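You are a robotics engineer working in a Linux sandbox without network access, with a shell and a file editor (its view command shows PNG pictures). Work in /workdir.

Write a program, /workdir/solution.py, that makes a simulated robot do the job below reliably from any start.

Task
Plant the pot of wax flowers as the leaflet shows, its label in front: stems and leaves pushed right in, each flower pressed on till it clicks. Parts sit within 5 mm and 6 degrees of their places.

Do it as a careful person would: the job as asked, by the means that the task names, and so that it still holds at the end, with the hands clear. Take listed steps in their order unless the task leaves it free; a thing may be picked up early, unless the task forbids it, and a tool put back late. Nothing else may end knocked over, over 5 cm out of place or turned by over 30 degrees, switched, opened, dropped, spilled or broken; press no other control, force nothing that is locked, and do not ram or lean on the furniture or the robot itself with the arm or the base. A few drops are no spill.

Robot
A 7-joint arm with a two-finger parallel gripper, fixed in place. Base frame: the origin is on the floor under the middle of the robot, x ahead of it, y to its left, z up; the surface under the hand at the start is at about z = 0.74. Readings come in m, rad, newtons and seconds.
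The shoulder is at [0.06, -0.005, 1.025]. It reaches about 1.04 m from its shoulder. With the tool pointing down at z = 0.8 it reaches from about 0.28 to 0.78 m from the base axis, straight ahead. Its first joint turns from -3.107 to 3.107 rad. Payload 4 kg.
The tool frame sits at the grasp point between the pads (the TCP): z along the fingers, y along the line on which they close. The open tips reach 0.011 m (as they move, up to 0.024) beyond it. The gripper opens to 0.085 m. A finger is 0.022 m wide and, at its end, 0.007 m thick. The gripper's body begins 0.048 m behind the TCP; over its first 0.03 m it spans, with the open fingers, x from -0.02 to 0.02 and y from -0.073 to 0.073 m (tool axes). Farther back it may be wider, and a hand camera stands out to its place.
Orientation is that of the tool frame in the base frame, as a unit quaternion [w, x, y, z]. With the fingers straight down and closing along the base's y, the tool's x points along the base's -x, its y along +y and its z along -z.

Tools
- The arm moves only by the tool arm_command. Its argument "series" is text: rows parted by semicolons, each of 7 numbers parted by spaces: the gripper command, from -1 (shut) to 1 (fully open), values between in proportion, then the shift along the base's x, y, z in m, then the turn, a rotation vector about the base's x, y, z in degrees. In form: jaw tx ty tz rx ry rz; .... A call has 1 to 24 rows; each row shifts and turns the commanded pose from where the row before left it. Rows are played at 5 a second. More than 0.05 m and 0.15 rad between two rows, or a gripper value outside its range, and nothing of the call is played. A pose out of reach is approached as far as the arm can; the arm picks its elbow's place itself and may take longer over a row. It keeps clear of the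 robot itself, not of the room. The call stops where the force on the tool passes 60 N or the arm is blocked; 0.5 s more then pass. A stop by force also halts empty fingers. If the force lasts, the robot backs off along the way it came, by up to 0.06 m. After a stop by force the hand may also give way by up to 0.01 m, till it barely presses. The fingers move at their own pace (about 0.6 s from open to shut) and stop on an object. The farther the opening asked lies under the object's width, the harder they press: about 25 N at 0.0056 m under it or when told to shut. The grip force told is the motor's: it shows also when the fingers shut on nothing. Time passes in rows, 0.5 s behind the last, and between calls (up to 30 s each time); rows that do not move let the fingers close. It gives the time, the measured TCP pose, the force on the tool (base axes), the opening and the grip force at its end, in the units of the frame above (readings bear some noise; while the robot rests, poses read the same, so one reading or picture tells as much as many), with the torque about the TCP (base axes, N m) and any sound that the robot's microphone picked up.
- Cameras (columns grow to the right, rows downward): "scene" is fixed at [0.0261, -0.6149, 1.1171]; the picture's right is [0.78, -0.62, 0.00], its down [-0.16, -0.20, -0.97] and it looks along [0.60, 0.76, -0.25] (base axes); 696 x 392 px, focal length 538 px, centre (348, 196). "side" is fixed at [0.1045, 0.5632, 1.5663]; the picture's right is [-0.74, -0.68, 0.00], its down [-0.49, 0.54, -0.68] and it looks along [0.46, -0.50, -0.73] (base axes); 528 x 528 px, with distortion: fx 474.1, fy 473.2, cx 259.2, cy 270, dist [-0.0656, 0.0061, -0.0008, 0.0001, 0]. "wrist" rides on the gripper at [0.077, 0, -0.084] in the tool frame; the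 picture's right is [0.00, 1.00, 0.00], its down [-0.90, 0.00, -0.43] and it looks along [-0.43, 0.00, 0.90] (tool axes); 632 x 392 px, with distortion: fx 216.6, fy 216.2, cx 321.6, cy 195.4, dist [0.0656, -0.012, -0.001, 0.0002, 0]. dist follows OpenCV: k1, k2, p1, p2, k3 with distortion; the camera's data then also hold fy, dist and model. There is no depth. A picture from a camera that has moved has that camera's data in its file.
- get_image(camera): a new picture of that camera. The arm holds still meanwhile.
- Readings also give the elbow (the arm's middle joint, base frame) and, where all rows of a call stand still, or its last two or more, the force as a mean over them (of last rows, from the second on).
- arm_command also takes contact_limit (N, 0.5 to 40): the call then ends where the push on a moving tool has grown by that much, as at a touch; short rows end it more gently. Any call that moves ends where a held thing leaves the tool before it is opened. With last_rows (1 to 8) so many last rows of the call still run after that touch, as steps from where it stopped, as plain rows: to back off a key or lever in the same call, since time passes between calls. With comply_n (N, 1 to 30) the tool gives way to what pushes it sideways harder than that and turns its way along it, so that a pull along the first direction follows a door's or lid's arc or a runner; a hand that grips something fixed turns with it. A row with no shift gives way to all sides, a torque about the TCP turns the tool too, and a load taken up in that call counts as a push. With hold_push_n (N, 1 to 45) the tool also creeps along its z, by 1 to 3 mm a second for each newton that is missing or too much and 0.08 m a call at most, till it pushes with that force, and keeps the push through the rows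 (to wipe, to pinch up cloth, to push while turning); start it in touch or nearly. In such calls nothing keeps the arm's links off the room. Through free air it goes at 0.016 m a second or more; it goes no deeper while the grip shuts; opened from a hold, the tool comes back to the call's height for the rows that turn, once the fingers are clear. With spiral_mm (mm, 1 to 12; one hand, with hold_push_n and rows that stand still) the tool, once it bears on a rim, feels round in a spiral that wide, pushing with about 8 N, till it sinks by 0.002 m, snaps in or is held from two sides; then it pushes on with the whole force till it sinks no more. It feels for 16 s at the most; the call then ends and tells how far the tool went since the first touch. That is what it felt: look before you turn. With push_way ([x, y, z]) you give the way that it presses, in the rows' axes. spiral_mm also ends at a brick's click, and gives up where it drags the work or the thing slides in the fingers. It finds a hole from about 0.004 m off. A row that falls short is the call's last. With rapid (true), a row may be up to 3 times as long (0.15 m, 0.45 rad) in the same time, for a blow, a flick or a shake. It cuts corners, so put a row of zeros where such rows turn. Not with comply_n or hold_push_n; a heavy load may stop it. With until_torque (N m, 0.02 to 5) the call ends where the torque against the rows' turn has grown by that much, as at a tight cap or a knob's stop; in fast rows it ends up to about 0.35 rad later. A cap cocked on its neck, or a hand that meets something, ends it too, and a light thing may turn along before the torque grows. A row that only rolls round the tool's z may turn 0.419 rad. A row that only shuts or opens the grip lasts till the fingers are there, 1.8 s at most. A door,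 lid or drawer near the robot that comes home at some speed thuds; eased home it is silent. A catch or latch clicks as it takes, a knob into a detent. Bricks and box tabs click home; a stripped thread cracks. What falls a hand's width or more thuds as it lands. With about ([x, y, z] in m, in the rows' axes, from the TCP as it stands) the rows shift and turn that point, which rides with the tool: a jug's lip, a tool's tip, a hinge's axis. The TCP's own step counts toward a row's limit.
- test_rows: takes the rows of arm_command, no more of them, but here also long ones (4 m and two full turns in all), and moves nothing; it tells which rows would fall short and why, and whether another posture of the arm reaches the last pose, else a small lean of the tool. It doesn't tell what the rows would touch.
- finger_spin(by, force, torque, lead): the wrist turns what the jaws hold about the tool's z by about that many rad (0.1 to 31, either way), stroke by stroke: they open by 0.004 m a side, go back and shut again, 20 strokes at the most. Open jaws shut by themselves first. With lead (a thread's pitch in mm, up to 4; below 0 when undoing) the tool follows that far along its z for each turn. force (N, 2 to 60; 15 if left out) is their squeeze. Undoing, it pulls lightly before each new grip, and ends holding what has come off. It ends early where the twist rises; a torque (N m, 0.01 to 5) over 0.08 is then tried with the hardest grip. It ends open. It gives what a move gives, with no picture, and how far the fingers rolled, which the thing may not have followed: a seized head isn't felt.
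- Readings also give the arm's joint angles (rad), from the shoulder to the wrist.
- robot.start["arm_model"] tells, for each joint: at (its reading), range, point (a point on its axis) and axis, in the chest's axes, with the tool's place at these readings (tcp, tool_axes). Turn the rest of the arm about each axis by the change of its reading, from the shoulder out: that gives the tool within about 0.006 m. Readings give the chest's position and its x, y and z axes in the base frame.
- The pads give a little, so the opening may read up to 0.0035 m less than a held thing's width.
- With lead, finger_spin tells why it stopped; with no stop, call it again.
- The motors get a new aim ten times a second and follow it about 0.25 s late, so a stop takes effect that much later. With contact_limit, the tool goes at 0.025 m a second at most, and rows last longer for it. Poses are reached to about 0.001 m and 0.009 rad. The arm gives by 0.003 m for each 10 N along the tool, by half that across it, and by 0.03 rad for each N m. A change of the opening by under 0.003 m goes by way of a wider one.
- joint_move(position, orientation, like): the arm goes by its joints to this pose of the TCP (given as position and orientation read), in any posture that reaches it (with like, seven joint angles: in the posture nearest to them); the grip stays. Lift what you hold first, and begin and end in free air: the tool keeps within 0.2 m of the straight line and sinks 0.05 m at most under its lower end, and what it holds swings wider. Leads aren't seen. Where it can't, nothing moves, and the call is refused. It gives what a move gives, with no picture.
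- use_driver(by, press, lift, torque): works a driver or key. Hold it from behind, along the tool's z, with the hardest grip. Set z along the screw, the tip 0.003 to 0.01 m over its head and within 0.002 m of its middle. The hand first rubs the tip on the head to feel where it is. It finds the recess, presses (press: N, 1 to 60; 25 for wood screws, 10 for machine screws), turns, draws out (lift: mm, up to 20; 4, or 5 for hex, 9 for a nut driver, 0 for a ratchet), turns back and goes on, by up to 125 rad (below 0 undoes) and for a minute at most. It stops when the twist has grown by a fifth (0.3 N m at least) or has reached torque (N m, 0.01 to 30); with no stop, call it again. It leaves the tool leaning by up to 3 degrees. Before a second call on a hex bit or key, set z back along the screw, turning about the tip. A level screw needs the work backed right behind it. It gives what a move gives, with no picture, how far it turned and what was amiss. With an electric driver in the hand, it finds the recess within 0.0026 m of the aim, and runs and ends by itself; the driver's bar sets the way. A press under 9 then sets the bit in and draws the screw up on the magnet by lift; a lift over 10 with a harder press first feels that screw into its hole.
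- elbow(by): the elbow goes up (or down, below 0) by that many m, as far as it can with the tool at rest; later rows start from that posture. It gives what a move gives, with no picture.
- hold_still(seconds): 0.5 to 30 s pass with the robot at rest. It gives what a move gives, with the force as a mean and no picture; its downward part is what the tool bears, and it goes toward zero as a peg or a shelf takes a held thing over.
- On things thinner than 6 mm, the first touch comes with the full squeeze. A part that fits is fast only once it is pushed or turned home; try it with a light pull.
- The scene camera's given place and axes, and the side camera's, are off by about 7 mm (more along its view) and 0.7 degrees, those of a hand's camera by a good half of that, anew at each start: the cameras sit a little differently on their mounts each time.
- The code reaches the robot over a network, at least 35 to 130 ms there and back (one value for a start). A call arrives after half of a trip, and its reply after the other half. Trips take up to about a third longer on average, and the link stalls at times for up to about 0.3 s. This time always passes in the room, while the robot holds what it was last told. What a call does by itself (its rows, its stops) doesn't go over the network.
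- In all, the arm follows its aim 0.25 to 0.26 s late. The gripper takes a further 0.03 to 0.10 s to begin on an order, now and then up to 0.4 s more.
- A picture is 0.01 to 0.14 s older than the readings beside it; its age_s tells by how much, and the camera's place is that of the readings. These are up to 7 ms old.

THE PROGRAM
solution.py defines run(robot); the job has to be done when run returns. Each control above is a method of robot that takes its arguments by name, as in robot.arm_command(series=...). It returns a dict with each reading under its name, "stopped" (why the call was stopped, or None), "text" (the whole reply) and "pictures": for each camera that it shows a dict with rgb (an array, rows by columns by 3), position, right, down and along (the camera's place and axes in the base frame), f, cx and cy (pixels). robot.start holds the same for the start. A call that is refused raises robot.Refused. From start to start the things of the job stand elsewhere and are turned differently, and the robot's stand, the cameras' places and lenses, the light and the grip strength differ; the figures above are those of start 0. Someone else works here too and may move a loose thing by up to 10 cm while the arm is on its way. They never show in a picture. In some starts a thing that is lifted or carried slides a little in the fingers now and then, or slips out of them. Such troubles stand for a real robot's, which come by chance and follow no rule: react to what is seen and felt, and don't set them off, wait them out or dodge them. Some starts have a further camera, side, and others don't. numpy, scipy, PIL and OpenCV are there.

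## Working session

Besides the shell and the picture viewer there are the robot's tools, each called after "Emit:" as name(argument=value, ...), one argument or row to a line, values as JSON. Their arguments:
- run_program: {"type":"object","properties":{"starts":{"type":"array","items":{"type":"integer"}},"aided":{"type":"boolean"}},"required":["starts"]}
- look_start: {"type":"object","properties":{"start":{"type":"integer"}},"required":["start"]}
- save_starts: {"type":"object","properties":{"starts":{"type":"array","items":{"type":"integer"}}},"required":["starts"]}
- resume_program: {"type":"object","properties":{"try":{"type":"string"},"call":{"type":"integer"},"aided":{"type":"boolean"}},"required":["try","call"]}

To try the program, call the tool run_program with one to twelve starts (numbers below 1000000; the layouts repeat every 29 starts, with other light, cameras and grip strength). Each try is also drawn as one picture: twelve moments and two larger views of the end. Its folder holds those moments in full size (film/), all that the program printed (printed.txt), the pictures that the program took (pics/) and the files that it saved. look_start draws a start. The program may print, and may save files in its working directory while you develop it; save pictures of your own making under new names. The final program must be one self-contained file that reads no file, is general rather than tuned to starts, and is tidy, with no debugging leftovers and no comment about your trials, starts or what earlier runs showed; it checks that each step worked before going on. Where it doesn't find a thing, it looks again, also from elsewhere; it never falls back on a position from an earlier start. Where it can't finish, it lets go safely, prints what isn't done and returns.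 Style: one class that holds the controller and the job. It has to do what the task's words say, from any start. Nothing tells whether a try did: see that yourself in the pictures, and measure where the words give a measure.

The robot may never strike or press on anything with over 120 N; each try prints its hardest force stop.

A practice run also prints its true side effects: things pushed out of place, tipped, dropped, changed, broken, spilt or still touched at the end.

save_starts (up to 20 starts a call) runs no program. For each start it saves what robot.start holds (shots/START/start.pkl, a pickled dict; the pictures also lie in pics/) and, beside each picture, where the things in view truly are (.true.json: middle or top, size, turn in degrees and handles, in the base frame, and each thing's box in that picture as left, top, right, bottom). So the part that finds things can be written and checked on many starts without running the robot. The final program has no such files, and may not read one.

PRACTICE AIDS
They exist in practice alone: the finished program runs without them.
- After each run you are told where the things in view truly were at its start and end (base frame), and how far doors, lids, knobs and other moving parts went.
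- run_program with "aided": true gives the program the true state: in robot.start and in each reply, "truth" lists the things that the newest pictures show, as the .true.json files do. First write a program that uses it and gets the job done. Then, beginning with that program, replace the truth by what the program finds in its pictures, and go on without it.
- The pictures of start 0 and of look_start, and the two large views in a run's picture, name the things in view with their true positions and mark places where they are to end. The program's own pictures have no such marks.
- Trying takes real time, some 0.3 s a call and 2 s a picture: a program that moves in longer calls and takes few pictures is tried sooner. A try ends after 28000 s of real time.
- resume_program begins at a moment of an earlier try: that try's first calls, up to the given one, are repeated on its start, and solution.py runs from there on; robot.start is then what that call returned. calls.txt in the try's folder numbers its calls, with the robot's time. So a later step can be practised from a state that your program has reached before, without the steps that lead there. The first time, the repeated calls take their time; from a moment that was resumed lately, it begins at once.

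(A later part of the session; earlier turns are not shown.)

View /workdir/pics/a.png

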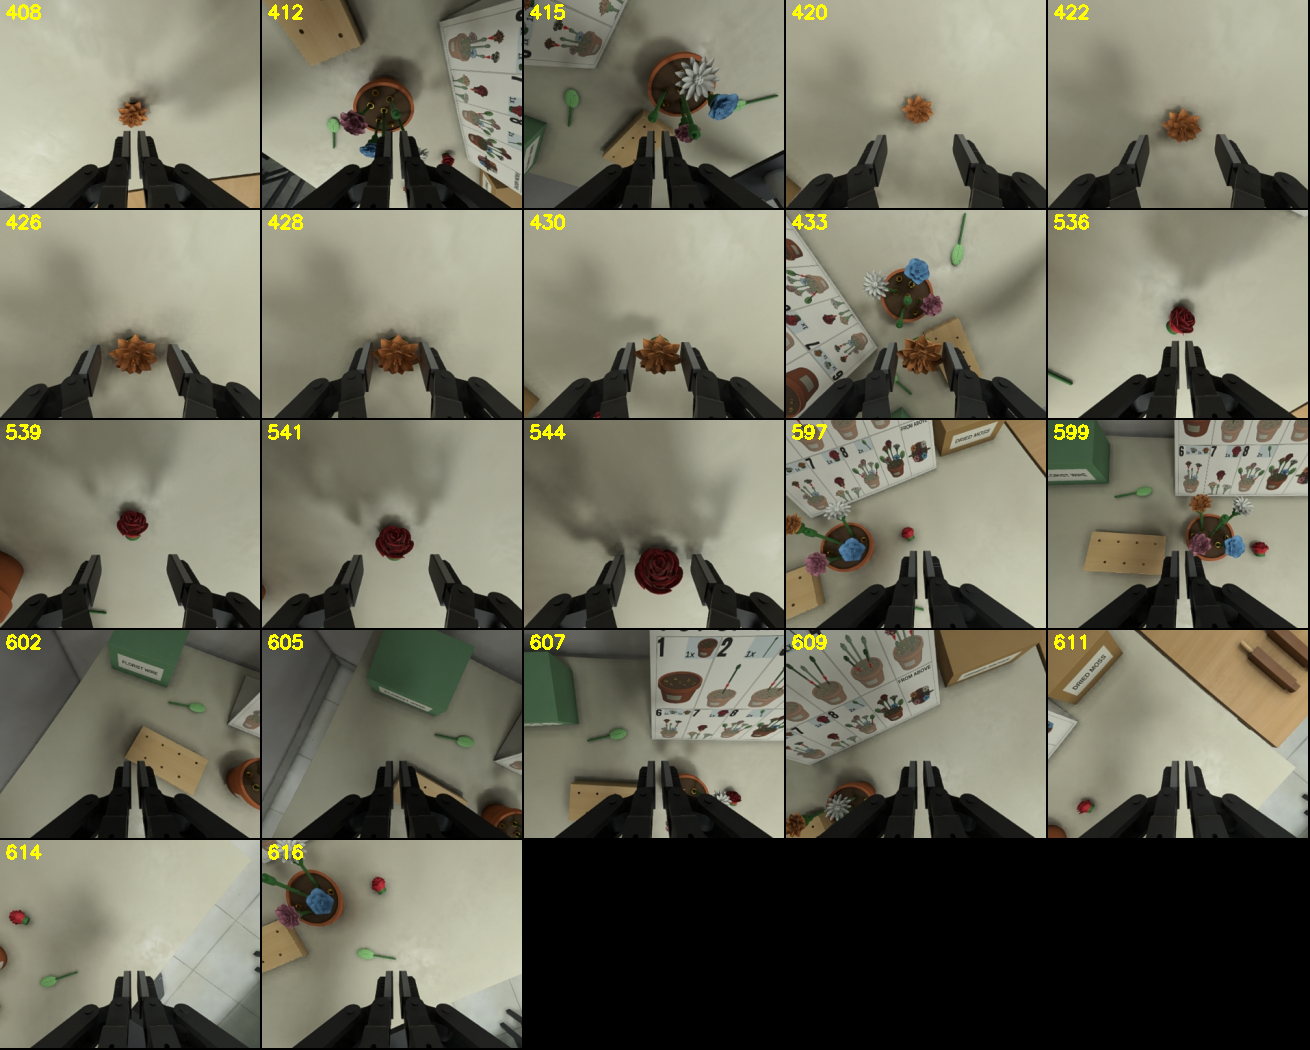

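Emit:
run_program(
  starts=[3113,3114,3115,3116,3117,3118,3119,3120,3121,3122,3123,3124],
)

```text
start 3113: the program ran to its end; ended at 1216 s after 761 calls; force stops 0; side effects: none; picture: runs/060_start3113/film.png
truly, at the start (base frame, m): clay flower pot middle [0.706, 0.124, 0.777], turned 14.0 degrees; short stem middle [0.566, 0.355, 0.789], turned -67.0 degrees; short stem middle [0.585, 0.309, 0.789], turned -67.0 degrees; medium stem middle [0.608, 0.4, 0.806], turned -67.0 degrees; medium stem middle [0.627, 0.354, 0.806], turned -67.0 degrees; long stem middle [0.59, 0.447, 0.824], turned -67.0 degrees; leaf pick middle [0.68, 0.279, 0.745], turned 134.0 degrees; leaf pick middle [0.519, 0.062, 0.745], turned 89.0 degrees; pink peony head middle [0.547, -0.297, 0.755], turned 68.0 degrees; blue blossom head middle [0.803, -0.237, 0.752], turned -56.0 degrees; orange succulent head middle [0.756, -0.096, 0.755], turned 177.0 degrees; white daisy head middle [0.722, -0.013, 0.75], turned -146.0 degrees; red rose head middle [0.671, -0.164, 0.759], turned -28.0 degrees
truly, at the end (base frame, m): clay flower pot middle [0.686, 0.121, 0.777], turned -75.0 degrees; short stem middle [0.67, 0.093, 0.824], turned -152.0 degrees; short stem middle [0.659, 0.137, 0.824], turned -56.0 degrees; medium stem middle [0.718, 0.102, 0.841], turned -99.0 degrees; medium stem middle [0.705, 0.153, 0.841], turned -98.0 degrees; long stem middle [0.686, 0.121, 0.86], turned -86.0 degrees; leaf pick middle [0.672, 0.174, 0.838], turned -74.0 degrees; leaf pick middle [0.701, 0.067, 0.838], turned -73.0 degrees; pink peony head middle [0.646, 0.143, 0.875], turned 137.0 degrees; blue blossom head middle [0.664, 0.08, 0.871], turned -19.0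 degrees; orange succulent head middle [0.714, 0.169, 0.908], turned 176.0 degrees; white daisy head middle [0.733, 0.093, 0.903], turned 93.0 degrees; red rose head middle [0.686, 0.122, 0.951], turned -29.0 degrees; flower pot leaflet middle [0.969, 0.11, 0.873], turned -90.0 degrees; stem holder middle [0.592, 0.366, 0.756], turned -67.0 degrees
Setback: the leaf is not where it was.
The pot is planted.

start 3114: the program ran to its end; ended at 1162 s after 776 calls; force stops 0; side effects: none; picture: runs/060_start3114/film.png
truly, at the start (base frame, m): clay flower pot middle [0.65, 0.01, 0.777], turned -90.0 degrees; short stem middle [0.671, 0.26, 0.789], turned -85.0 degrees; short stem middle [0.676, 0.21, 0.789], turned -85.0 degrees; medium stem middle [0.725, 0.29, 0.806], turned -85.0 degrees; medium stem middle [0.729, 0.24, 0.806], turned -85.0 degrees; long stem middle [0.722, 0.341, 0.824], turned -85.0 degrees; leaf pick middle [0.529, 0.133, 0.745], turned -24.0 degrees; leaf pick middle [0.697, 0.114, 0.745], turned -90.0 degrees; pink peony head middle [0.465, -0.203, 0.755], turned -95.0 degrees; blue blossom head middle [0.466, -0.045, 0.752], turned 162.0 degrees; orange succulent head middle [0.507, -0.298, 0.755], turned -115.0 degrees; white daisy head middle [0.651, -0.158, 0.75], turned -32.0 degrees; red rose head middle [0.66, -0.344, 0.759], turned 14.0 degrees
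truly, at the end (base frame, m): clay flower pot middle [0.65, 0.01, 0.777], turned -90.0 degrees; short stem middle [0.627, -0.013, 0.824], turned -79.0 degrees; short stem middle [0.627, 0.033, 0.824], turned -72.0 degrees; medium stem middle [0.676, -0.016, 0.841], turned -86.0 degrees; medium stem middle [0.676, 0.036, 0.841], turned -114.0 degrees; long stem middle [0.65, 0.009, 0.86], turned -85.0 degrees; leaf pick middle [0.65, 0.065, 0.838], turned 91.0 degrees; leaf pick middle [0.65, -0.045, 0.838], turned 90.0 degrees; pink peony head middle [0.617, 0.043, 0.875], turned -38.0 degrees; blue blossom head middle [0.617, -0.022, 0.872], turned 128.0 degrees; orange succulent head middle [0.69, 0.049, 0.908], turned -178.0 degrees; white daisy head middle [0.689, -0.03, 0.903], turned 148.0 degrees; red rose head middle [0.651, 0.009, 0.951], turned 33.0 degrees; flower pot leaflet middle [0.906, -0.025, 0.873], turned -91.0 degrees; stem holder middle [0.699, 0.262, 0.756], turned -85.0 degrees
Setback: the blue head is not where it was.
Setback: the orange head is not in the hand.
The pot is planted.

start 3115: the program ran to its end; ended at 1298 s after 812 calls; force stops 0; side effects: none; picture: runs/060_start3115/film.png
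truly, at the start (base frame, m): clay flower pot middle [0.596, 0.144, 0.777], turned -178.0 degrees; short stem middle [0.582, 0.345, 0.789], turned -90.0 degrees; short stem middle [0.582, 0.295, 0.789], turned -90.0 degrees; medium stem middle [0.638, 0.37, 0.806], turned -90.0 degrees; medium stem middle [0.638, 0.32, 0.806], turned -90.0 degrees; long stem middle [0.64, 0.421, 0.824], turned -90.0 degrees; leaf pick middle [0.431, 0.324, 0.745], turned -173.0 degrees; leaf pick middle [0.582, 0.524, 0.745], turned 57.0 degrees; pink peony head middle [0.66, 0.005, 0.755], turned 18.0 degrees; blue blossom head middle [0.706, 0.13, 0.752], turned 76.0 degrees; orange succulent head middle [0.446, 0.096, 0.755], turned 167.0 degrees; white daisy head middle [0.434, -0.225, 0.75], turned -125.0 degrees; red rose head middle [0.713, -0.115, 0.759], turned 33.0 degrees
truly, at the end (base frame, m): clay flower pot middle [0.608, 0.146, 0.777], turned -74.0 degrees; short stem middle [0.592, 0.118, 0.824], turned -162.0 degrees; short stem middle [0.58, 0.162, 0.824], turned -64.0 degrees; medium stem middle [0.64, 0.128, 0.841], turned -108.0 degrees; medium stem middle [0.626, 0.178, 0.841], turned -136.0 degrees; long stem middle [0.608, 0.146, 0.86], turned -87.0 degrees; leaf pick middle [0.593, 0.199, 0.838], turned -74.0 degrees; leaf pick middle [0.623, 0.093, 0.838], turned -72.0 degrees; pink peony head middle [0.567, 0.169, 0.875], turned 27.0 degrees; blue blossom head middle [0.586, 0.107, 0.872], turned 128.0 degrees; orange succulent head middle [0.635, 0.195, 0.908], turned 104.0 degrees; white daisy head middle [0.656, 0.12, 0.903], turned 20.0 degrees; red rose head middle [0.608, 0.146, 0.951], turned 54.0 degrees; flower pot leaflet middle [0.869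, 0.11, 0.873], turned -90.0 degrees; stem holder middle [0.61, 0.345, 0.756], turned -90.0 degrees
Setback: the medium stem is not in the hand.
Setback: the orange head has slid in the fingers.
The pot is planted.

start 3116: the program ran to its end; ended at 1139 s after 735 calls; force stops 0; side effects: none; picture: runs/060_start3116/film.png
truly, at the start (base frame, m): clay flower pot middle [0.63, 0.232, 0.777], turned 10.0 degrees; short stem middle [0.493, 0.425, 0.789], turned -92.0 degrees; short stem middle [0.491, 0.375, 0.789], turned -92.0 degrees; medium stem middle [0.55, 0.448, 0.806], turned -92.0 degrees; medium stem middle [0.548, 0.398, 0.806], turned -92.0 degrees; long stem middle [0.553, 0.498, 0.824], turned -92.0 degrees; leaf pick middle [0.666, 0.374, 0.745], turned -72.0 degrees; leaf pick middle [0.699, 0.526, 0.745], turned -20.0 degrees; pink peony head middle [0.431, -0.155, 0.755], turned -136.0 degrees; blue blossom head middle [0.56, 0.049, 0.752], turned 159.0 degrees; orange succulent head middle [0.664, -0.019, 0.755], turned 59.0 degrees; white daisy head middle [0.452, 0.207, 0.75], turned -7.0 degrees; red rose head middle [0.575, -0.095, 0.759], turned -45.0 degrees
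truly, at the end (base frame, m): clay flower pot middle [0.637, 0.236, 0.777], turned -71.0 degrees; short stem middle [0.623, 0.207, 0.824], turned -173.0 degrees; short stem middle [0.608, 0.25, 0.824], turned -90.0 degrees; medium stem middle [0.67, 0.22, 0.841], turned -109.0 degrees; medium stem middle [0.653, 0.269, 0.841], turned -145.0 degrees; long stem middle [0.637, 0.236, 0.86], turned -103.0 degrees; leaf pick middle [0.655, 0.184, 0.838], turned 111.0 degrees; leaf pick middle [0.619, 0.288, 0.838], turned 108.0 degrees; pink peony head middle [0.595, 0.257, 0.875], turned -45.0 degrees; blue blossom head middle [0.617, 0.195, 0.872], turned 141.0 degrees; orange succulent head middle [0.661, 0.287, 0.908], turned 60.0 degrees; white daisy head middle [0.686, 0.212, 0.903], turned 76.0 degrees; red rose head middle [0.637, 0.236, 0.951], turned -36.0 degrees; flower pot leaflet middle [0.869, 0.21, 0.873], turned -90.0 degrees; stem holder middle [0.52, 0.424, 0.756], turned -92.0 degrees
The pot is planted.

start 3117: the program ran to its end; ended at 1046 s after 725 calls; force stops 0; side effects: none; picture: runs/060_start3117/film.png
truly, at the start (base frame, m): clay flower pot middle [0.622, -0.133, 0.777], turned -115.0 degrees; short stem middle [0.535, 0.189, 0.789], turned -103.0 degrees; short stem middle [0.524, 0.14, 0.789], turned -103.0 degrees; medium stem middle [0.596, 0.2, 0.806], turned -103.0 degrees; medium stem middle [0.584, 0.152, 0.806], turned -103.0 degrees; long stem middle [0.609, 0.249, 0.824], turned -103.0 degrees; leaf pick middle [0.718, 0.273, 0.745], turned -2.0 degrees; leaf pick middle [0.54, -0.02, 0.745], turned -34.0 degrees; pink peony head middle [0.379, -0.345, 0.755], turned -113.0 degrees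; blue blossom head middle [0.564, -0.284, 0.752], turned -156.0 degrees; orange succulent head middle [0.673, -0.461, 0.755], turned 140.0 degrees; white daisy head middle [0.663, -0.361, 0.75], turned -122.0 degrees; red rose head middle [0.474, -0.098, 0.759], turned -174.0 degrees; stem holder middle [0.563, 0.182, 0.756], turned -103.0 degrees
truly, at the end (base frame, m): clay flower pot middle [0.625, -0.135, 0.777], turned -107.0 degrees; short stem middle [0.597, -0.15, 0.824], turned 168.0 degrees; short stem middle [0.61, -0.106, 0.824], turned -97.0 degrees; medium stem middle [0.642, -0.168, 0.841], turned -105.0 degrees; medium stem middle [0.658, -0.118, 0.841], turned -164.0 degrees; long stem middle [0.626, -0.134, 0.86], turned -95.0 degrees; leaf pick middle [0.609, -0.187, 0.838], turned 73.0 degrees; leaf pick middle [0.642, -0.082, 0.838], turned 74.0 degrees; pink peony head middle [0.604, -0.093, 0.875], turned -64.0 degrees; blue blossom head middle [0.584, -0.155, 0.871], turned 176.0 degrees; orange succulent head middle [0.675, -0.109, 0.908], turned -169.0 degrees; white daisy head middle [0.651, -0.183, 0.903], turned -82.0 degrees; red rose head middle [0.626, -0.134, 0.951], turned 145.0 degrees; flower pot leaflet middle [0.83, -0.068, 0.873], turned -89.0 degrees
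The pot is planted.

start 3118: the program ran to its end; ended at 1166 s after 763 calls; force stops 0; side effects: none; picture: runs/060_start3118/film.png
truly, at the start (base frame, m): clay flower pot middle [0.599, 0.103, 0.777], turned -79.0 degrees; short stem middle [0.606, 0.34, 0.789], turned -121.0 degrees; short stem middle [0.581, 0.297, 0.789], turned -121.0 degrees; medium stem middle [0.667, 0.333, 0.806], turned -121.0 degrees; medium stem middle [0.641, 0.29, 0.806], turned -121.0 degrees; long stem middle [0.694, 0.375, 0.824], turned -121.0 degrees; leaf pick middle [0.64, 0.154, 0.745], turned -130.0 degrees; leaf pick middle [0.485, 0.043, 0.745], turned -171.0 degrees; pink peony head middle [0.475, -0.13, 0.755], turned 173.0 degrees; blue blossom head middle [0.592, -0.139, 0.752], turned 49.0 degrees; orange succulent head middle [0.645, -0.287, 0.755], turned 9.0 degrees; white daisy head middle [0.622, -0.015, 0.75], turned 33.0 degrees; red rose head middle [0.675, -0.156, 0.759], turned -115.0 degrees
truly, at the end (base frame, m): clay flower pot middle [0.599, 0.097, 0.777], turned -82.0 degrees; short stem middle [0.58, 0.071, 0.824], turned 173.0 degrees; short stem middle [0.574, 0.116, 0.824], turned -112.0 degrees; medium stem middle [0.629, 0.074, 0.841], turned -103.0 degrees; medium stem middle [0.622, 0.126, 0.841], turned -139.0 degrees; long stem middle [0.6, 0.096, 0.86], turned -111.0 degrees; leaf pick middle [0.592, 0.152, 0.838], turned -82.0 degrees; leaf pick middle [0.606, 0.042, 0.838], turned -84.0 degrees; pink peony head middle [0.563, 0.125, 0.875], turned -147.0 degrees; blue blossom head middle [0.572, 0.06, 0.872], turned 21.0 degrees; orange succulent head middle [0.634, 0.142, 0.908], turned 18.0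 degrees; white daisy head middle [0.642, 0.063, 0.903], turned 82.0 degrees; red rose head middle [0.6, 0.094, 0.951], turned -95.0 degrees; flower pot leaflet middle [0.865, 0.049, 0.873], turned -91.0 degrees; stem holder middle [0.63, 0.325, 0.756], turned -121.0 degrees
The pot is planted.

start 3119: the program ran to its end; ended at 1102 s after 713 calls; force stops 0; side effects: none; picture: runs/060_start3119/film.png
truly, at the start (base frame, m): clay flower pot middle [0.625, 0.154, 0.777], turned 14.0 degrees; short stem middle [0.533, 0.389, 0.789], turned -106.0 degrees; short stem middle [0.52, 0.341, 0.789], turned -106.0 degrees; medium stem middle [0.594, 0.398, 0.806], turned -106.0 degrees; medium stem middle [0.581, 0.349, 0.806], turned -106.0 degrees; long stem middle [0.61, 0.446, 0.824], turned -106.0 degrees; leaf pick middle [0.592, -0.057, 0.745], turned -57.0 degrees; leaf pick middle [0.485, 0.184, 0.745], turned -134.0 degrees; pink peony head middle [0.462, 0.037, 0.755], turned -113.0 degrees; blue blossom head middle [0.441, -0.295, 0.752], turned -39.0 degrees; orange succulent head middle [0.344, -0.01, 0.755], turned 125.0 degrees; white daisy head middle [0.717, -0.092, 0.75], turned -85.0 degrees; red rose head middle [0.565, -0.189, 0.759], turned 30.0 degrees
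truly, at the end (base frame, m): clay flower pot middle [0.632, 0.156, 0.777], turned -79.0 degrees; short stem middle [0.614, 0.129, 0.824], turned 162.0 degrees; short stem middle [0.606, 0.174, 0.824], turned -107.0 degrees; medium stem middle [0.663, 0.135, 0.841], turned -112.0 degrees; medium stem middle [0.653, 0.187, 0.841], turned -136.0 degrees; long stem middle [0.632, 0.156, 0.86], turned -126.0 degrees; leaf pick middle [0.642, 0.102, 0.838], turned -79.0 degrees; leaf pick middle [0.622, 0.21, 0.838], turned -79.0 degrees; pink peony head middle [0.594, 0.183, 0.875], turned -67.0 degrees; blue blossom head middle [0.607, 0.117, 0.871], turned -49.0 degrees; orange succulent head middle [0.664, 0.203, 0.908], turned 85.0 degrees; white daisy head middle [0.678, 0.125, 0.903], turned 12.0 degrees; red rose head middle [0.631, 0.156, 0.951], turned 70.0 degrees; flower pot leaflet middle [0.869, 0.11, 0.873], turned -90.0 degrees; stem holder middle [0.56, 0.381, 0.756], turned -106.0 degrees
The pot is planted.

start 3120: the program ran to its end; ended at 1000 s after 668 calls; force stops 0; side effects: none; picture: runs/060_start3120/film.png
truly, at the start (base frame, m): clay flower pot middle [0.628, 0.125, 0.777], turned -70.0 degrees; short stem middle [0.539, 0.439, 0.789], turned -110.0 degrees; short stem middle [0.521, 0.392, 0.789], turned -110.0 degrees; medium stem middle [0.6, 0.443, 0.806], turned -110.0 degrees; medium stem middle [0.582, 0.396, 0.806], turned -110.0 degrees; long stem middle [0.619, 0.49, 0.824], turned -110.0 degrees; leaf pick middle [0.708, 0.31, 0.745], turned -174.0 degrees; leaf pick middle [0.447, 0.144, 0.745], turned 172.0 degrees; pink peony head middle [0.472, -0.065, 0.755], turned -76.0 degrees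; blue blossom head middle [0.719, -0.016, 0.752], turned 59.0 degrees; orange succulent head middle [0.438, -0.246, 0.755], turned -22.0 degrees; white daisy head middle [0.547, -0.116, 0.75], turned 9.0 degrees; red rose head middle [0.783, -0.091, 0.759], turned 149.0 degrees
truly, at the end (base frame, m): clay flower pot middle [0.63, 0.126, 0.777], turned -74.0 degrees; short stem middle [0.614, 0.098, 0.824], turned 162.0 degrees; short stem middle [0.602, 0.142, 0.824], turned -109.0 degrees; medium stem middle [0.662, 0.108, 0.841], turned -108.0 degrees; medium stem middle [0.648, 0.159, 0.841], turned -154.0 degrees; long stem middle [0.63, 0.127, 0.86], turned -109.0 degrees; leaf pick middle [0.646, 0.073, 0.838], turned 108.0 degrees; leaf pick middle [0.615, 0.179, 0.838], turned 104.0 degrees; pink peony head middle [0.589, 0.149, 0.875], turned -25.0 degrees; blue blossom head middle [0.609, 0.086, 0.872], turned 8.0 degrees; orange succulent head middle [0.657, 0.176, 0.908], turned -22.0 degrees; white daisy head middle [0.678, 0.099, 0.903], turned 91.0 degrees; red rose head middle [0.631, 0.127, 0.951], turned -171.0 degrees; flower pot leaflet middle [0.866, 0.226, 0.873], turned -90.0 degrees
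Setback: the leaf is not where it was.
The pot is planted.

start 3121: the program ran to its end; ended at 1145 s after 715 calls; force stops 0; side effects: none; picture: runs/060_start3121/film.png
truly, at the start (base frame, m): clay flower pot middle [0.643, -0.188, 0.777], turned -178.0 degrees; short stem middle [0.632, -0.005, 0.789], turned -90.0 degrees; short stem middle [0.632, -0.055, 0.789], turned -90.0 degrees; medium stem middle [0.688, 0.02, 0.806], turned -90.0 degrees; medium stem middle [0.688, -0.03, 0.806], turned -90.0 degrees; long stem middle [0.69, 0.071, 0.824], turned -90.0 degrees; leaf pick middle [0.632, 0.145, 0.745], turned -85.0 degrees; leaf pick middle [0.528, -0.097, 0.745], turned 177.0 degrees; pink peony head middle [0.511, -0.31, 0.755], turned -33.0 degrees; blue blossom head middle [0.533, -0.425, 0.752], turned -50.0 degrees; orange succulent head middle [0.698, -0.611, 0.755], turned -74.0 degrees; white daisy head middle [0.515, -0.526, 0.75], turned -86.0 degrees; red rose head middle [0.639, -0.312, 0.759], turned -84.0 degrees; stem holder middle [0.66, -0.005, 0.756], turned -90.0 degrees
truly, at the end (base frame, m): clay flower pot middle [0.651, -0.194, 0.777], turned -110.0 degrees; short stem middle [0.622, -0.208, 0.824], turned -167.0 degrees; short stem middle [0.637, -0.165, 0.824], turned -78.0 degrees; medium stem middle [0.667, -0.227, 0.841], turned -122.0 degrees; medium stem middle [0.685, -0.178, 0.841], turned -143.0 degrees; long stem middle [0.652, -0.193, 0.86], turned -100.0 degrees; leaf pick middle [0.633, -0.246, 0.838], turned -109.0 degrees; leaf pick middle [0.67, -0.142, 0.838], turned 69.0 degrees; pink peony head middle [0.63, -0.152, 0.875], turned 12.0 degrees; blue blossom head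 middle [0.609, -0.215, 0.871], turned -76.0 degrees; orange succulent head middle [0.702, -0.17, 0.908], turned -8.0 degrees; white daisy head middle [0.675, -0.243, 0.903], turned -42.0 degrees; red rose head middle [0.652, -0.192, 0.951], turned -74.0 degrees; flower pot leaflet middle [0.858, -0.24, 0.873], turned -86.0 degrees; stem holder middle [0.66, -0.005, 0.756], turned -90.0 degrees
The pot is planted.

start 3122: the program ran to its end; ended at 1148 s after 755 calls; force stops 0; side effects: none; picture: runs/060_start3122/film.png
truly, at the start (base frame, m): clay flower pot middle [0.608, 0.069, 0.777], turned 87.0 degrees; short stem middle [0.558, 0.265, 0.789], turned -71.0 degrees; short stem middle [0.574, 0.217, 0.789], turned -71.0 degrees; medium stem middle [0.604, 0.306, 0.806], turned -71.0 degrees; medium stem middle [0.619, 0.259, 0.806], turned -71.0 degrees; long stem middle [0.589, 0.355, 0.824], turned -71.0 degrees; leaf pick middle [0.73, 0.169, 0.745], turned 20.0 degrees; leaf pick middle [0.408, 0.148, 0.745], turned 23.0 degrees; pink peony head middle [0.66, -0.199, 0.755], turned 170.0 degrees; blue blossom head middle [0.473, -0.069, 0.752], turned 31.0 degrees; orange succulent head middle [0.386, -0.056, 0.755], turned 4.0 degrees; white daisy head middle [0.578, -0.055, 0.75], turned 9.0 degrees; red rose head middle [0.612, -0.279, 0.759], turned 114.0 degrees; flower pot leaflet middle [0.869, 0.06, 0.873], turned -90.0 degrees
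truly, at the end (base frame, m): clay flower pot middle [0.616, 0.076, 0.777], turned -80.0 degrees; short stem middle [0.598, 0.05, 0.824], turned -161.0 degrees; short stem middle [0.59, 0.095, 0.824], turned -49.0 degrees; medium stem middle [0.647, 0.055, 0.841], turned -70.0 degrees; medium stem middle [0.637, 0.107, 0.841], turned -68.0 degrees; long stem middle [0.616, 0.075, 0.86], turned -91.0 degrees; leaf pick middle [0.626, 0.022, 0.838], turned -81.0 degrees; leaf pick middle [0.607, 0.131, 0.838], turned 99.0 degrees; pink peony head middle [0.578, 0.103, 0.875], turned -146.0 degrees; blue blossom head middle [0.591, 0.038, 0.872], turned 13.0 degrees; orange succulent head middle [0.649, 0.123, 0.908], turned -26.0 degrees; white daisy head middle [0.662, 0.044, 0.903], turned 173.0 degrees; red rose head middle [0.616, 0.074, 0.951], turned 164.0 degrees; flower pot leaflet middle [0.869, 0.06, 0.873], turned -90.0 degrees; stem holder middle [0.584, 0.273, 0.756], turned -72.0 degrees
Setback: the blue head is not where it was.
The pot is planted.

start 3123: the program ran to its end; ended at 1186 s after 772 calls; force stops 0; side effects: none; picture: runs/060_start3123/film.png
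truly, at the start (base frame, m): clay flower pot middle [0.625, 0.042, 0.777], turned -170.0 degrees; short stem middle [0.633, 0.246, 0.789], turned -87.0 degrees; short stem middle [0.636, 0.197, 0.789], turned -87.0 degrees; medium stem middle [0.688, 0.274, 0.806], turned -87.0 degrees; medium stem middle [0.691, 0.224, 0.806], turned -87.0 degrees; long stem middle [0.688, 0.325, 0.824], turned -87.0 degrees; leaf pick middle [0.731, -0.13, 0.745], turned -41.0 degrees; leaf pick middle [0.496, 0.15, 0.745], turned -149.0 degrees; pink peony head middle [0.498, -0.237, 0.755], turned -132.0 degrees; blue blossom head middle [0.586, -0.23, 0.752], turned -24.0 degrees; orange succulent head middle [0.567, -0.114, 0.755], turned 136.0 degrees; white daisy head middle [0.439, -0.343, 0.75], turned 29.0 degrees; red rose head middle [0.649, -0.127, 0.759], turned -4.0 degrees; stem holder middle [0.661, 0.248, 0.756], turned -87.0 degrees; flower pot leaflet middle [0.869, 0.01, 0.873], turned -90.0 degrees
truly, at the end (base frame, m): clay flower pot middle [0.635, 0.039, 0.777], turned -86.0 degrees; short stem middle [0.613, 0.014, 0.824], turned -166.0 degrees; short stem middle [0.611, 0.06, 0.824], turned -57.0 degrees; medium stem middle [0.662, 0.014, 0.841], turned -74.0 degrees; medium stem middle [0.659, 0.066, 0.841], turned -106.0 degrees; long stem middle [0.634, 0.038, 0.86], turned -103.0 degrees; leaf pick middle [0.638, -0.016, 0.838], turned -88.0 degrees; leaf pick middle [0.631, 0.094, 0.838], turned 94.0 degrees; pink peony head middle [0.6, 0.07, 0.875], turned -84.0 degrees; blue blossom head middle [0.605, 0.003, 0.871], turned -42.0 degrees; orange succulent head middle [0.672, 0.081, 0.908], turned 156.0 degrees; white daisy head middle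 [0.676, 0.002, 0.903], turned -171.0 degrees; red rose head middle [0.634, 0.038, 0.951], turned 17.0 degrees; flower pot leaflet middle [0.869, 0.01, 0.873], turned -90.0 degrees; stem holder middle [0.661, 0.248, 0.756], turned -87.0 degrees
Setback: the white head is not where it was.
The pot is planted.

start 3124: the program ran to its end; ended at 1117 s after 756 calls; force stops 0; side effects: none; picture: runs/060_start3124/film.png
truly, at the start (base frame, m): clay flower pot middle [0.603, 0.056, 0.777], turned -175.0 degrees; short stem middle [0.569, 0.368, 0.789], turned -122.0 degrees; short stem middle [0.542, 0.326, 0.789], turned -122.0 degrees; medium stem middle [0.629, 0.359, 0.806], turned -122.0 degrees; medium stem middle [0.602, 0.317, 0.806], turned -122.0 degrees; long stem middle [0.658, 0.401, 0.824], turned -122.0 degrees; leaf pick middle [0.499, 0.337, 0.745], turned -41.0 degrees; leaf pick middle [0.474, 0.14, 0.745], turned -146.0 degrees; pink peony head middle [0.712, -0.082, 0.755], turned 144.0 degrees; blue blossom head middle [0.71, 0.068, 0.752], turned 176.0 degrees; orange succulent head middle [0.584, 0.189, 0.755], turned -17.0 degrees; white daisy head middle [0.592, -0.068, 0.75], turned -50.0 degrees; red rose head middle [0.487, -0.262, 0.759], turned -71.0 degrees; dried moss pack middle [0.86, -0.33, 0.785], turned -95.0 degrees
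truly, at the end (base frame, m): clay flower pot middle [0.611, 0.056, 0.777], turned -83.0 degrees; short stem middle [0.591, 0.03, 0.824], turned 152.0 degrees; short stem middle [0.586, 0.076, 0.824], turned -156.0 degrees; medium stem middle [0.64, 0.033, 0.841], turned -67.0 degrees; medium stem middle [0.634, 0.085, 0.841], turned -115.0 degrees; long stem middle [0.611, 0.055, 0.86], turned -131.0 degrees; leaf pick middle [0.618, 0.001, 0.838], turned 97.0 degrees; leaf pick middle [0.604, 0.111, 0.838], turned -85.0 degrees; pink peony head middle [0.575, 0.084, 0.875], turned 151.0 degrees; blue blossom head middle [0.583, 0.021, 0.872], turned 113.0 degrees; orange succulent head middle [0.646, 0.1, 0.908], turned -28.0 degrees; white daisy head middle [0.654, 0.022, 0.903], turned 108.0 degrees; red rose head middle [0.611, 0.055, 0.951], turned -30.0 degrees; flower pot leaflet middle [0.869, 0.11, 0.873], turned -90.0 degrees
Setback: the blue head is not where it was.
The pot is planted.
```

```bash
cd /workdir && cmp solution.py dev/final_059.py && echo same && wc -l solution.py && python dev/lint.py; grep -n "truth\|open(\|imwrite\|pickle" solution.py | head
```

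```text
same
1883 solution.py
unused globals []
unused methods ['__init__']
stored never read []
self attrs unknown set()
```

Emit:
run_program(
  starts=[3125,3126,3127,3128,3129],
)

```text
start 3125: the program ran to its end; ended at 1215 s after 768 calls; force stops 0; side effects: none; picture: runs/061_start3125/film.png
truly, at the start (base frame, m): clay flower pot middle [0.565, 0.202, 0.777], turned -171.0 degrees; short stem middle [0.543, 0.392, 0.789], turned -91.0 degrees; short stem middle [0.542, 0.342, 0.789], turned -91.0 degrees; medium stem middle [0.6, 0.416, 0.806], turned -91.0 degrees; medium stem middle [0.599, 0.366, 0.806], turned -91.0 degrees; long stem middle [0.598, 0.465, 0.824], turned -91.0 degrees; leaf pick middle [0.665, 0.476, 0.745], turned 143.0 degrees; leaf pick middle [0.663, 0.561, 0.745], turned 57.0 degrees; pink peony head middle [0.593, -0.125, 0.755], turned -148.0 degrees; blue blossom head middle [0.57, 0.043, 0.752], turned 9.0 degrees; orange succulent head middle [0.441, 0.008, 0.755], turned -120.0 degrees; white daisy head middle [0.663, 0.038, 0.75], turned 89.0 degrees; red rose head middle [0.51, -0.172, 0.759], turned -86.0 degrees; stem holder middle [0.571, 0.391, 0.756], turned -91.0 degrees
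truly, at the end (base frame, m): clay flower pot middle [0.572, 0.203, 0.777], turned -66.0 degrees; short stem middle [0.56, 0.173, 0.824], turned -162.0 degrees; short stem middle [0.542, 0.215, 0.824], turned -55.0 degrees; medium stem middle [0.606, 0.19, 0.841], turned -74.0 degrees; medium stem middle [0.585, 0.238, 0.841], turned -70.0 degrees; long stem middle [0.573, 0.203, 0.86], turned -89.0 degrees; leaf pick middle [0.55, 0.254, 0.838], turned 113.0 degrees; leaf pick middle [0.594, 0.153, 0.838], turned -66.0 degrees; pink peony head middle [0.529, 0.221, 0.875], turned -100.0 degrees; blue blossom head middle [0.556, 0.16, 0.871], turned -21.0 degrees; orange succulent head middle [0.592, 0.256, 0.908], turned -152.0 degrees; white daisy head middle [0.623, 0.183, 0.903], turned 57.0 degrees; red rose head middle [0.574, 0.202, 0.951], turned -86.0 degrees; flower pot leaflet middle [0.826, 0.252, 0.873], turned -84.0 degrees; stem holder middle [0.571, 0.391, 0.756], turned -91.0 degrees
Setback: the white head is not where it was.
The pot is planted.

start 3126: the program ran to its end; ended at 1078 s after 702 calls; force stops 0; side effects: none; picture: runs/061_start3126/film.png
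truly, at the start (base frame, m): clay flower pot middle [0.644, 0.007, 0.777], turned -104.0 degrees; short stem middle [0.647, 0.225, 0.789], turned -99.0 degrees; short stem middle [0.64, 0.176, 0.789], turned -99.0 degrees; medium stem middle [0.706, 0.241, 0.806], turned -99.0 degrees; medium stem middle [0.699, 0.192, 0.806], turned -99.0 degrees; long stem middle [0.716, 0.291, 0.824], turned -99.0 degrees; leaf pick middle [0.415, 0.128, 0.745], turned 112.0 degrees; leaf pick middle [0.602, 0.316, 0.745], turned -157.0 degrees; pink peony head middle [0.652, -0.303, 0.755], turned 84.0 degrees; blue blossom head middle [0.621, -0.128, 0.752], turned 28.0 degrees; orange succulent head middle [0.522, -0.085, 0.755], turned 176.0 degrees; white daisy head middle [0.429, 0.036, 0.75], turned -14.0 degrees; red rose head middle [0.664, -0.376, 0.759], turned 154.0 degrees
truly, at the end (base frame, m): clay flower pot middle [0.649, 0.01, 0.777], turned -90.0 degrees; short stem middle [0.626, -0.013, 0.824], turned 178.0 degrees; short stem middle [0.626, 0.033, 0.824], turned -64.0 degrees; medium stem middle [0.675, -0.016, 0.841], turned -109.0 degrees; medium stem middle [0.675, 0.036, 0.841], turned -138.0 degrees; long stem middle [0.648, 0.01, 0.86], turned -108.0 degrees; leaf pick middle [0.648, -0.045, 0.838], turned 90.0 degrees; leaf pick middle [0.649, 0.065, 0.838], turned -91.0 degrees; pink peony head middle [0.616, 0.043, 0.875], turned 124.0 degrees; blue blossom head middle [0.617, -0.023, 0.872], turned -3.0 degrees; orange succulent head middle [0.688, 0.05, 0.908], turned 146.0 degrees; white daisy head middle [0.687, -0.029, 0.903], turned 57.0 degrees; red rose head middle [0.648, 0.01, 0.951], turned -156.0 degrees; flower pot leaflet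 middle [0.869, 0.01, 0.873], turned -90.0 degrees; stem holder middle [0.674, 0.221, 0.756], turned -99.0 degrees
The pot is planted.

start 3127: the program ran to its end; ended at 1152 s after 757 calls; force stops 0; side effects: none; picture: runs/061_start3127/film.png
truly, at the start (base frame, m): clay flower pot middle [0.353, -0.556, 0.777], turned 51.0 degrees; short stem middle [0.514, -0.38, 0.789], turned -135.0 degrees; short stem middle [0.479, -0.415, 0.789], turned -135.0 degrees; medium stem middle [0.571, -0.402, 0.806], turned -135.0 degrees; medium stem middle [0.536, -0.437, 0.806], turned -135.0 degrees; long stem middle [0.609, -0.367, 0.824], turned -135.0 degrees; leaf pick middle [0.356, -0.328, 0.745], turned -6.0 degrees; leaf pick middle [0.582, -0.496, 0.745], turned -41.0 degrees; pink peony head middle [0.028, -0.769, 0.755], turned 127.0 degrees; blue blossom head middle [0.12, -0.5, 0.752], turned 138.0 degrees; orange succulent head middle [0.206, -0.46, 0.755], turned -31.0 degrees; white daisy head middle [0.222, -0.821, 0.75], turned -38.0 degrees; red rose head middle [0.105, -0.665, 0.759], turned -97.0 degrees; stem holder middle [0.534, -0.399, 0.756], turned -135.0 degrees
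truly, at the end (base frame, m): clay flower pot middle [0.357, -0.567, 0.777], turned -153.0 degrees; short stem middle [0.326, -0.557, 0.824], turned -121.0 degrees; short stem middle [0.366, -0.536, 0.824], turned -121.0 degrees; medium stem middle [0.345, -0.602, 0.841], turned -175.0 degrees; medium stem middle [0.392, -0.578, 0.841], turned -178.0 degrees; long stem middle [0.357, -0.567, 0.86], turned -155.0 degrees; leaf pick middle [0.308, -0.592, 0.838], turned 28.0 degrees; leaf pick middle [0.406, -0.542, 0.838], turned -153.0 degrees; pink peony head middle [0.371, -0.523, 0.875], turned 130.0 degrees; blue blossom head middle [0.313, -0.552, 0.871], turned 118.0 degrees; orange succulent head middle [0.41, -0.584, 0.908], turned -44.0 degrees; white daisy head middle [0.34, -0.619, 0.903], turned -37.0 degrees; red rose head middle [0.359, -0.568, 0.951], turned -57.0 degrees; flower pot leaflet middle [0.551, -0.737, 0.873], turned -133.0 degrees; stem holder middle [0.534, -0.399, 0.756], turned -135.0 degrees
The pot is planted.

start 3128: the program ran to its end; ended at 1055 s after 668 calls; force stops 0; side effects: none; picture: runs/061_start3128/film.png
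truly, at the start (base frame, m): clay flower pot middle [0.611, -0.036, 0.777], turned -90.0 degrees; short stem middle [0.558, 0.18, 0.789], turned -89.0 degrees; short stem middle [0.558, 0.13, 0.789], turned -89.0 degrees; medium stem middle [0.614, 0.206, 0.806], turned -89.0 degrees; medium stem middle [0.614, 0.156, 0.806], turned -89.0 degrees; long stem middle [0.615, 0.256, 0.824], turned -89.0 degrees; leaf pick middle [0.753, -0.025, 0.745], turned 135.0 degrees; leaf pick middle [0.712, 0.201, 0.745], turned -149.0 degrees; pink peony head middle [0.508, -0.304, 0.755], turned 78.0 degrees; blue blossom head middle [0.46, -0.217, 0.752], turned -23.0 degrees; orange succulent head middle [0.703, -0.375, 0.755], turned 3.0 degrees; white daisy head middle [0.613, -0.239, 0.75], turned 82.0 degrees; red rose head middle [0.4, -0.064, 0.759], turned -92.0 degrees; stem holder middle [0.586, 0.18, 0.756], turned -89.0 degrees
truly, at the end (base frame, m): clay flower pot middle [0.611, -0.036, 0.777], turned -90.0 degrees; short stem middle [0.588, -0.059, 0.824], turned 173.0 degrees; short stem middle [0.588, -0.014, 0.824], turned -72.0 degrees; medium stem middle [0.637, -0.062, 0.841], turned -80.0 degrees; medium stem middle [0.637, -0.01, 0.841], turned -68.0 degrees; long stem middle [0.611, -0.037, 0.86], turned -109.0 degrees; leaf pick middle [0.611, -0.091, 0.838], turned 89.0 degrees; leaf pick middle [0.611, 0.019, 0.838], turned 91.0 degrees; pink peony head middle [0.578, -0.004, 0.875], turned 126.0 degrees; blue blossom head middle [0.579, -0.07, 0.871], turned -44.0 degrees; orange succulent head middle [0.65, 0.004, 0.908], turned 75.0 degrees; white daisy head middle [0.651, -0.075, 0.903], turned -129.0 degrees; red rose head middle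 [0.611, -0.037, 0.951], turned -124.0 degrees; stem holder middle [0.586, 0.18, 0.756], turned -90.0 degrees; flower pot leaflet middle [0.919, 0.01, 0.873], turned -90.0 degrees
The pot is planted.

start 3129: the program ran to its end; ended at 1316 s after 824 calls; force stops 0; side effects: none; picture: runs/061_start3129/film.png
truly, at the start (base frame, m): clay flower pot middle [0.646, 0.074, 0.777], turned -91.0 degrees; short stem middle [0.576, 0.267, 0.789], turned -96.0 degrees; short stem middle [0.571, 0.217, 0.789], turned -96.0 degrees; medium stem middle [0.634, 0.286, 0.806], turned -96.0 degrees; medium stem middle [0.629, 0.236, 0.806], turned -96.0 degrees; long stem middle [0.641, 0.336, 0.824], turned -96.0 degrees; leaf pick middle [0.764, 0.235, 0.745], turned 175.0 degrees; leaf pick middle [0.648, 0.494, 0.745], turned -145.0 degrees; pink peony head middle [0.697, -0.294, 0.755], turned 12.0 degrees; blue blossom head middle [0.498, -0.155, 0.752], turned -44.0 degrees; orange succulent head middle [0.513, 0.052, 0.755], turned 51.0 degrees; white daisy head middle [0.593, -0.091, 0.75], turned -167.0 degrees; red rose head middle [0.72, -0.078, 0.759], turned 155.0 degrees; stem holder middle [0.604, 0.264, 0.756], turned -96.0 degrees
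truly, at the end (base frame, m): clay flower pot middle [0.648, 0.075, 0.777], turned -87.0 degrees; short stem middle [0.627, 0.051, 0.824], turned -177.0 degrees; short stem middle [0.624, 0.096, 0.824], turned -102.0 degrees; medium stem middle [0.676, 0.05, 0.841], turned -87.0 degrees; medium stem middle [0.673, 0.103, 0.841], turned -121.0 degrees; long stem middle [0.649, 0.076, 0.86], turned -105.0 degrees; leaf pick middle [0.645, 0.13, 0.838], turned 94.0 degrees; leaf pick middle [0.652, 0.02, 0.838], turned 93.0 degrees; pink peony head middle [0.613, 0.106, 0.875], turned 94.0 degrees; blue blossom head middle [0.618, 0.04, 0.871], turned -52.0 degrees; orange succulent head middle [0.686, 0.117, 0.908], turned 27.0 degrees; white daisy head middle [0.689, 0.039, 0.903], turned -15.0 degrees; red rose head middle [0.65, 0.076, 0.951], turned 145.0 degrees; flower pot leaflet middle [0.919, 0.06, 0.873], turned -90.0 degrees; stem holder middle [0.604, 0.264, 0.756], turned -96.0 degrees
Setback: the pink head was not seen from close by.
Setback: the orange head has slid in the fingers.
The pot is planted.
```

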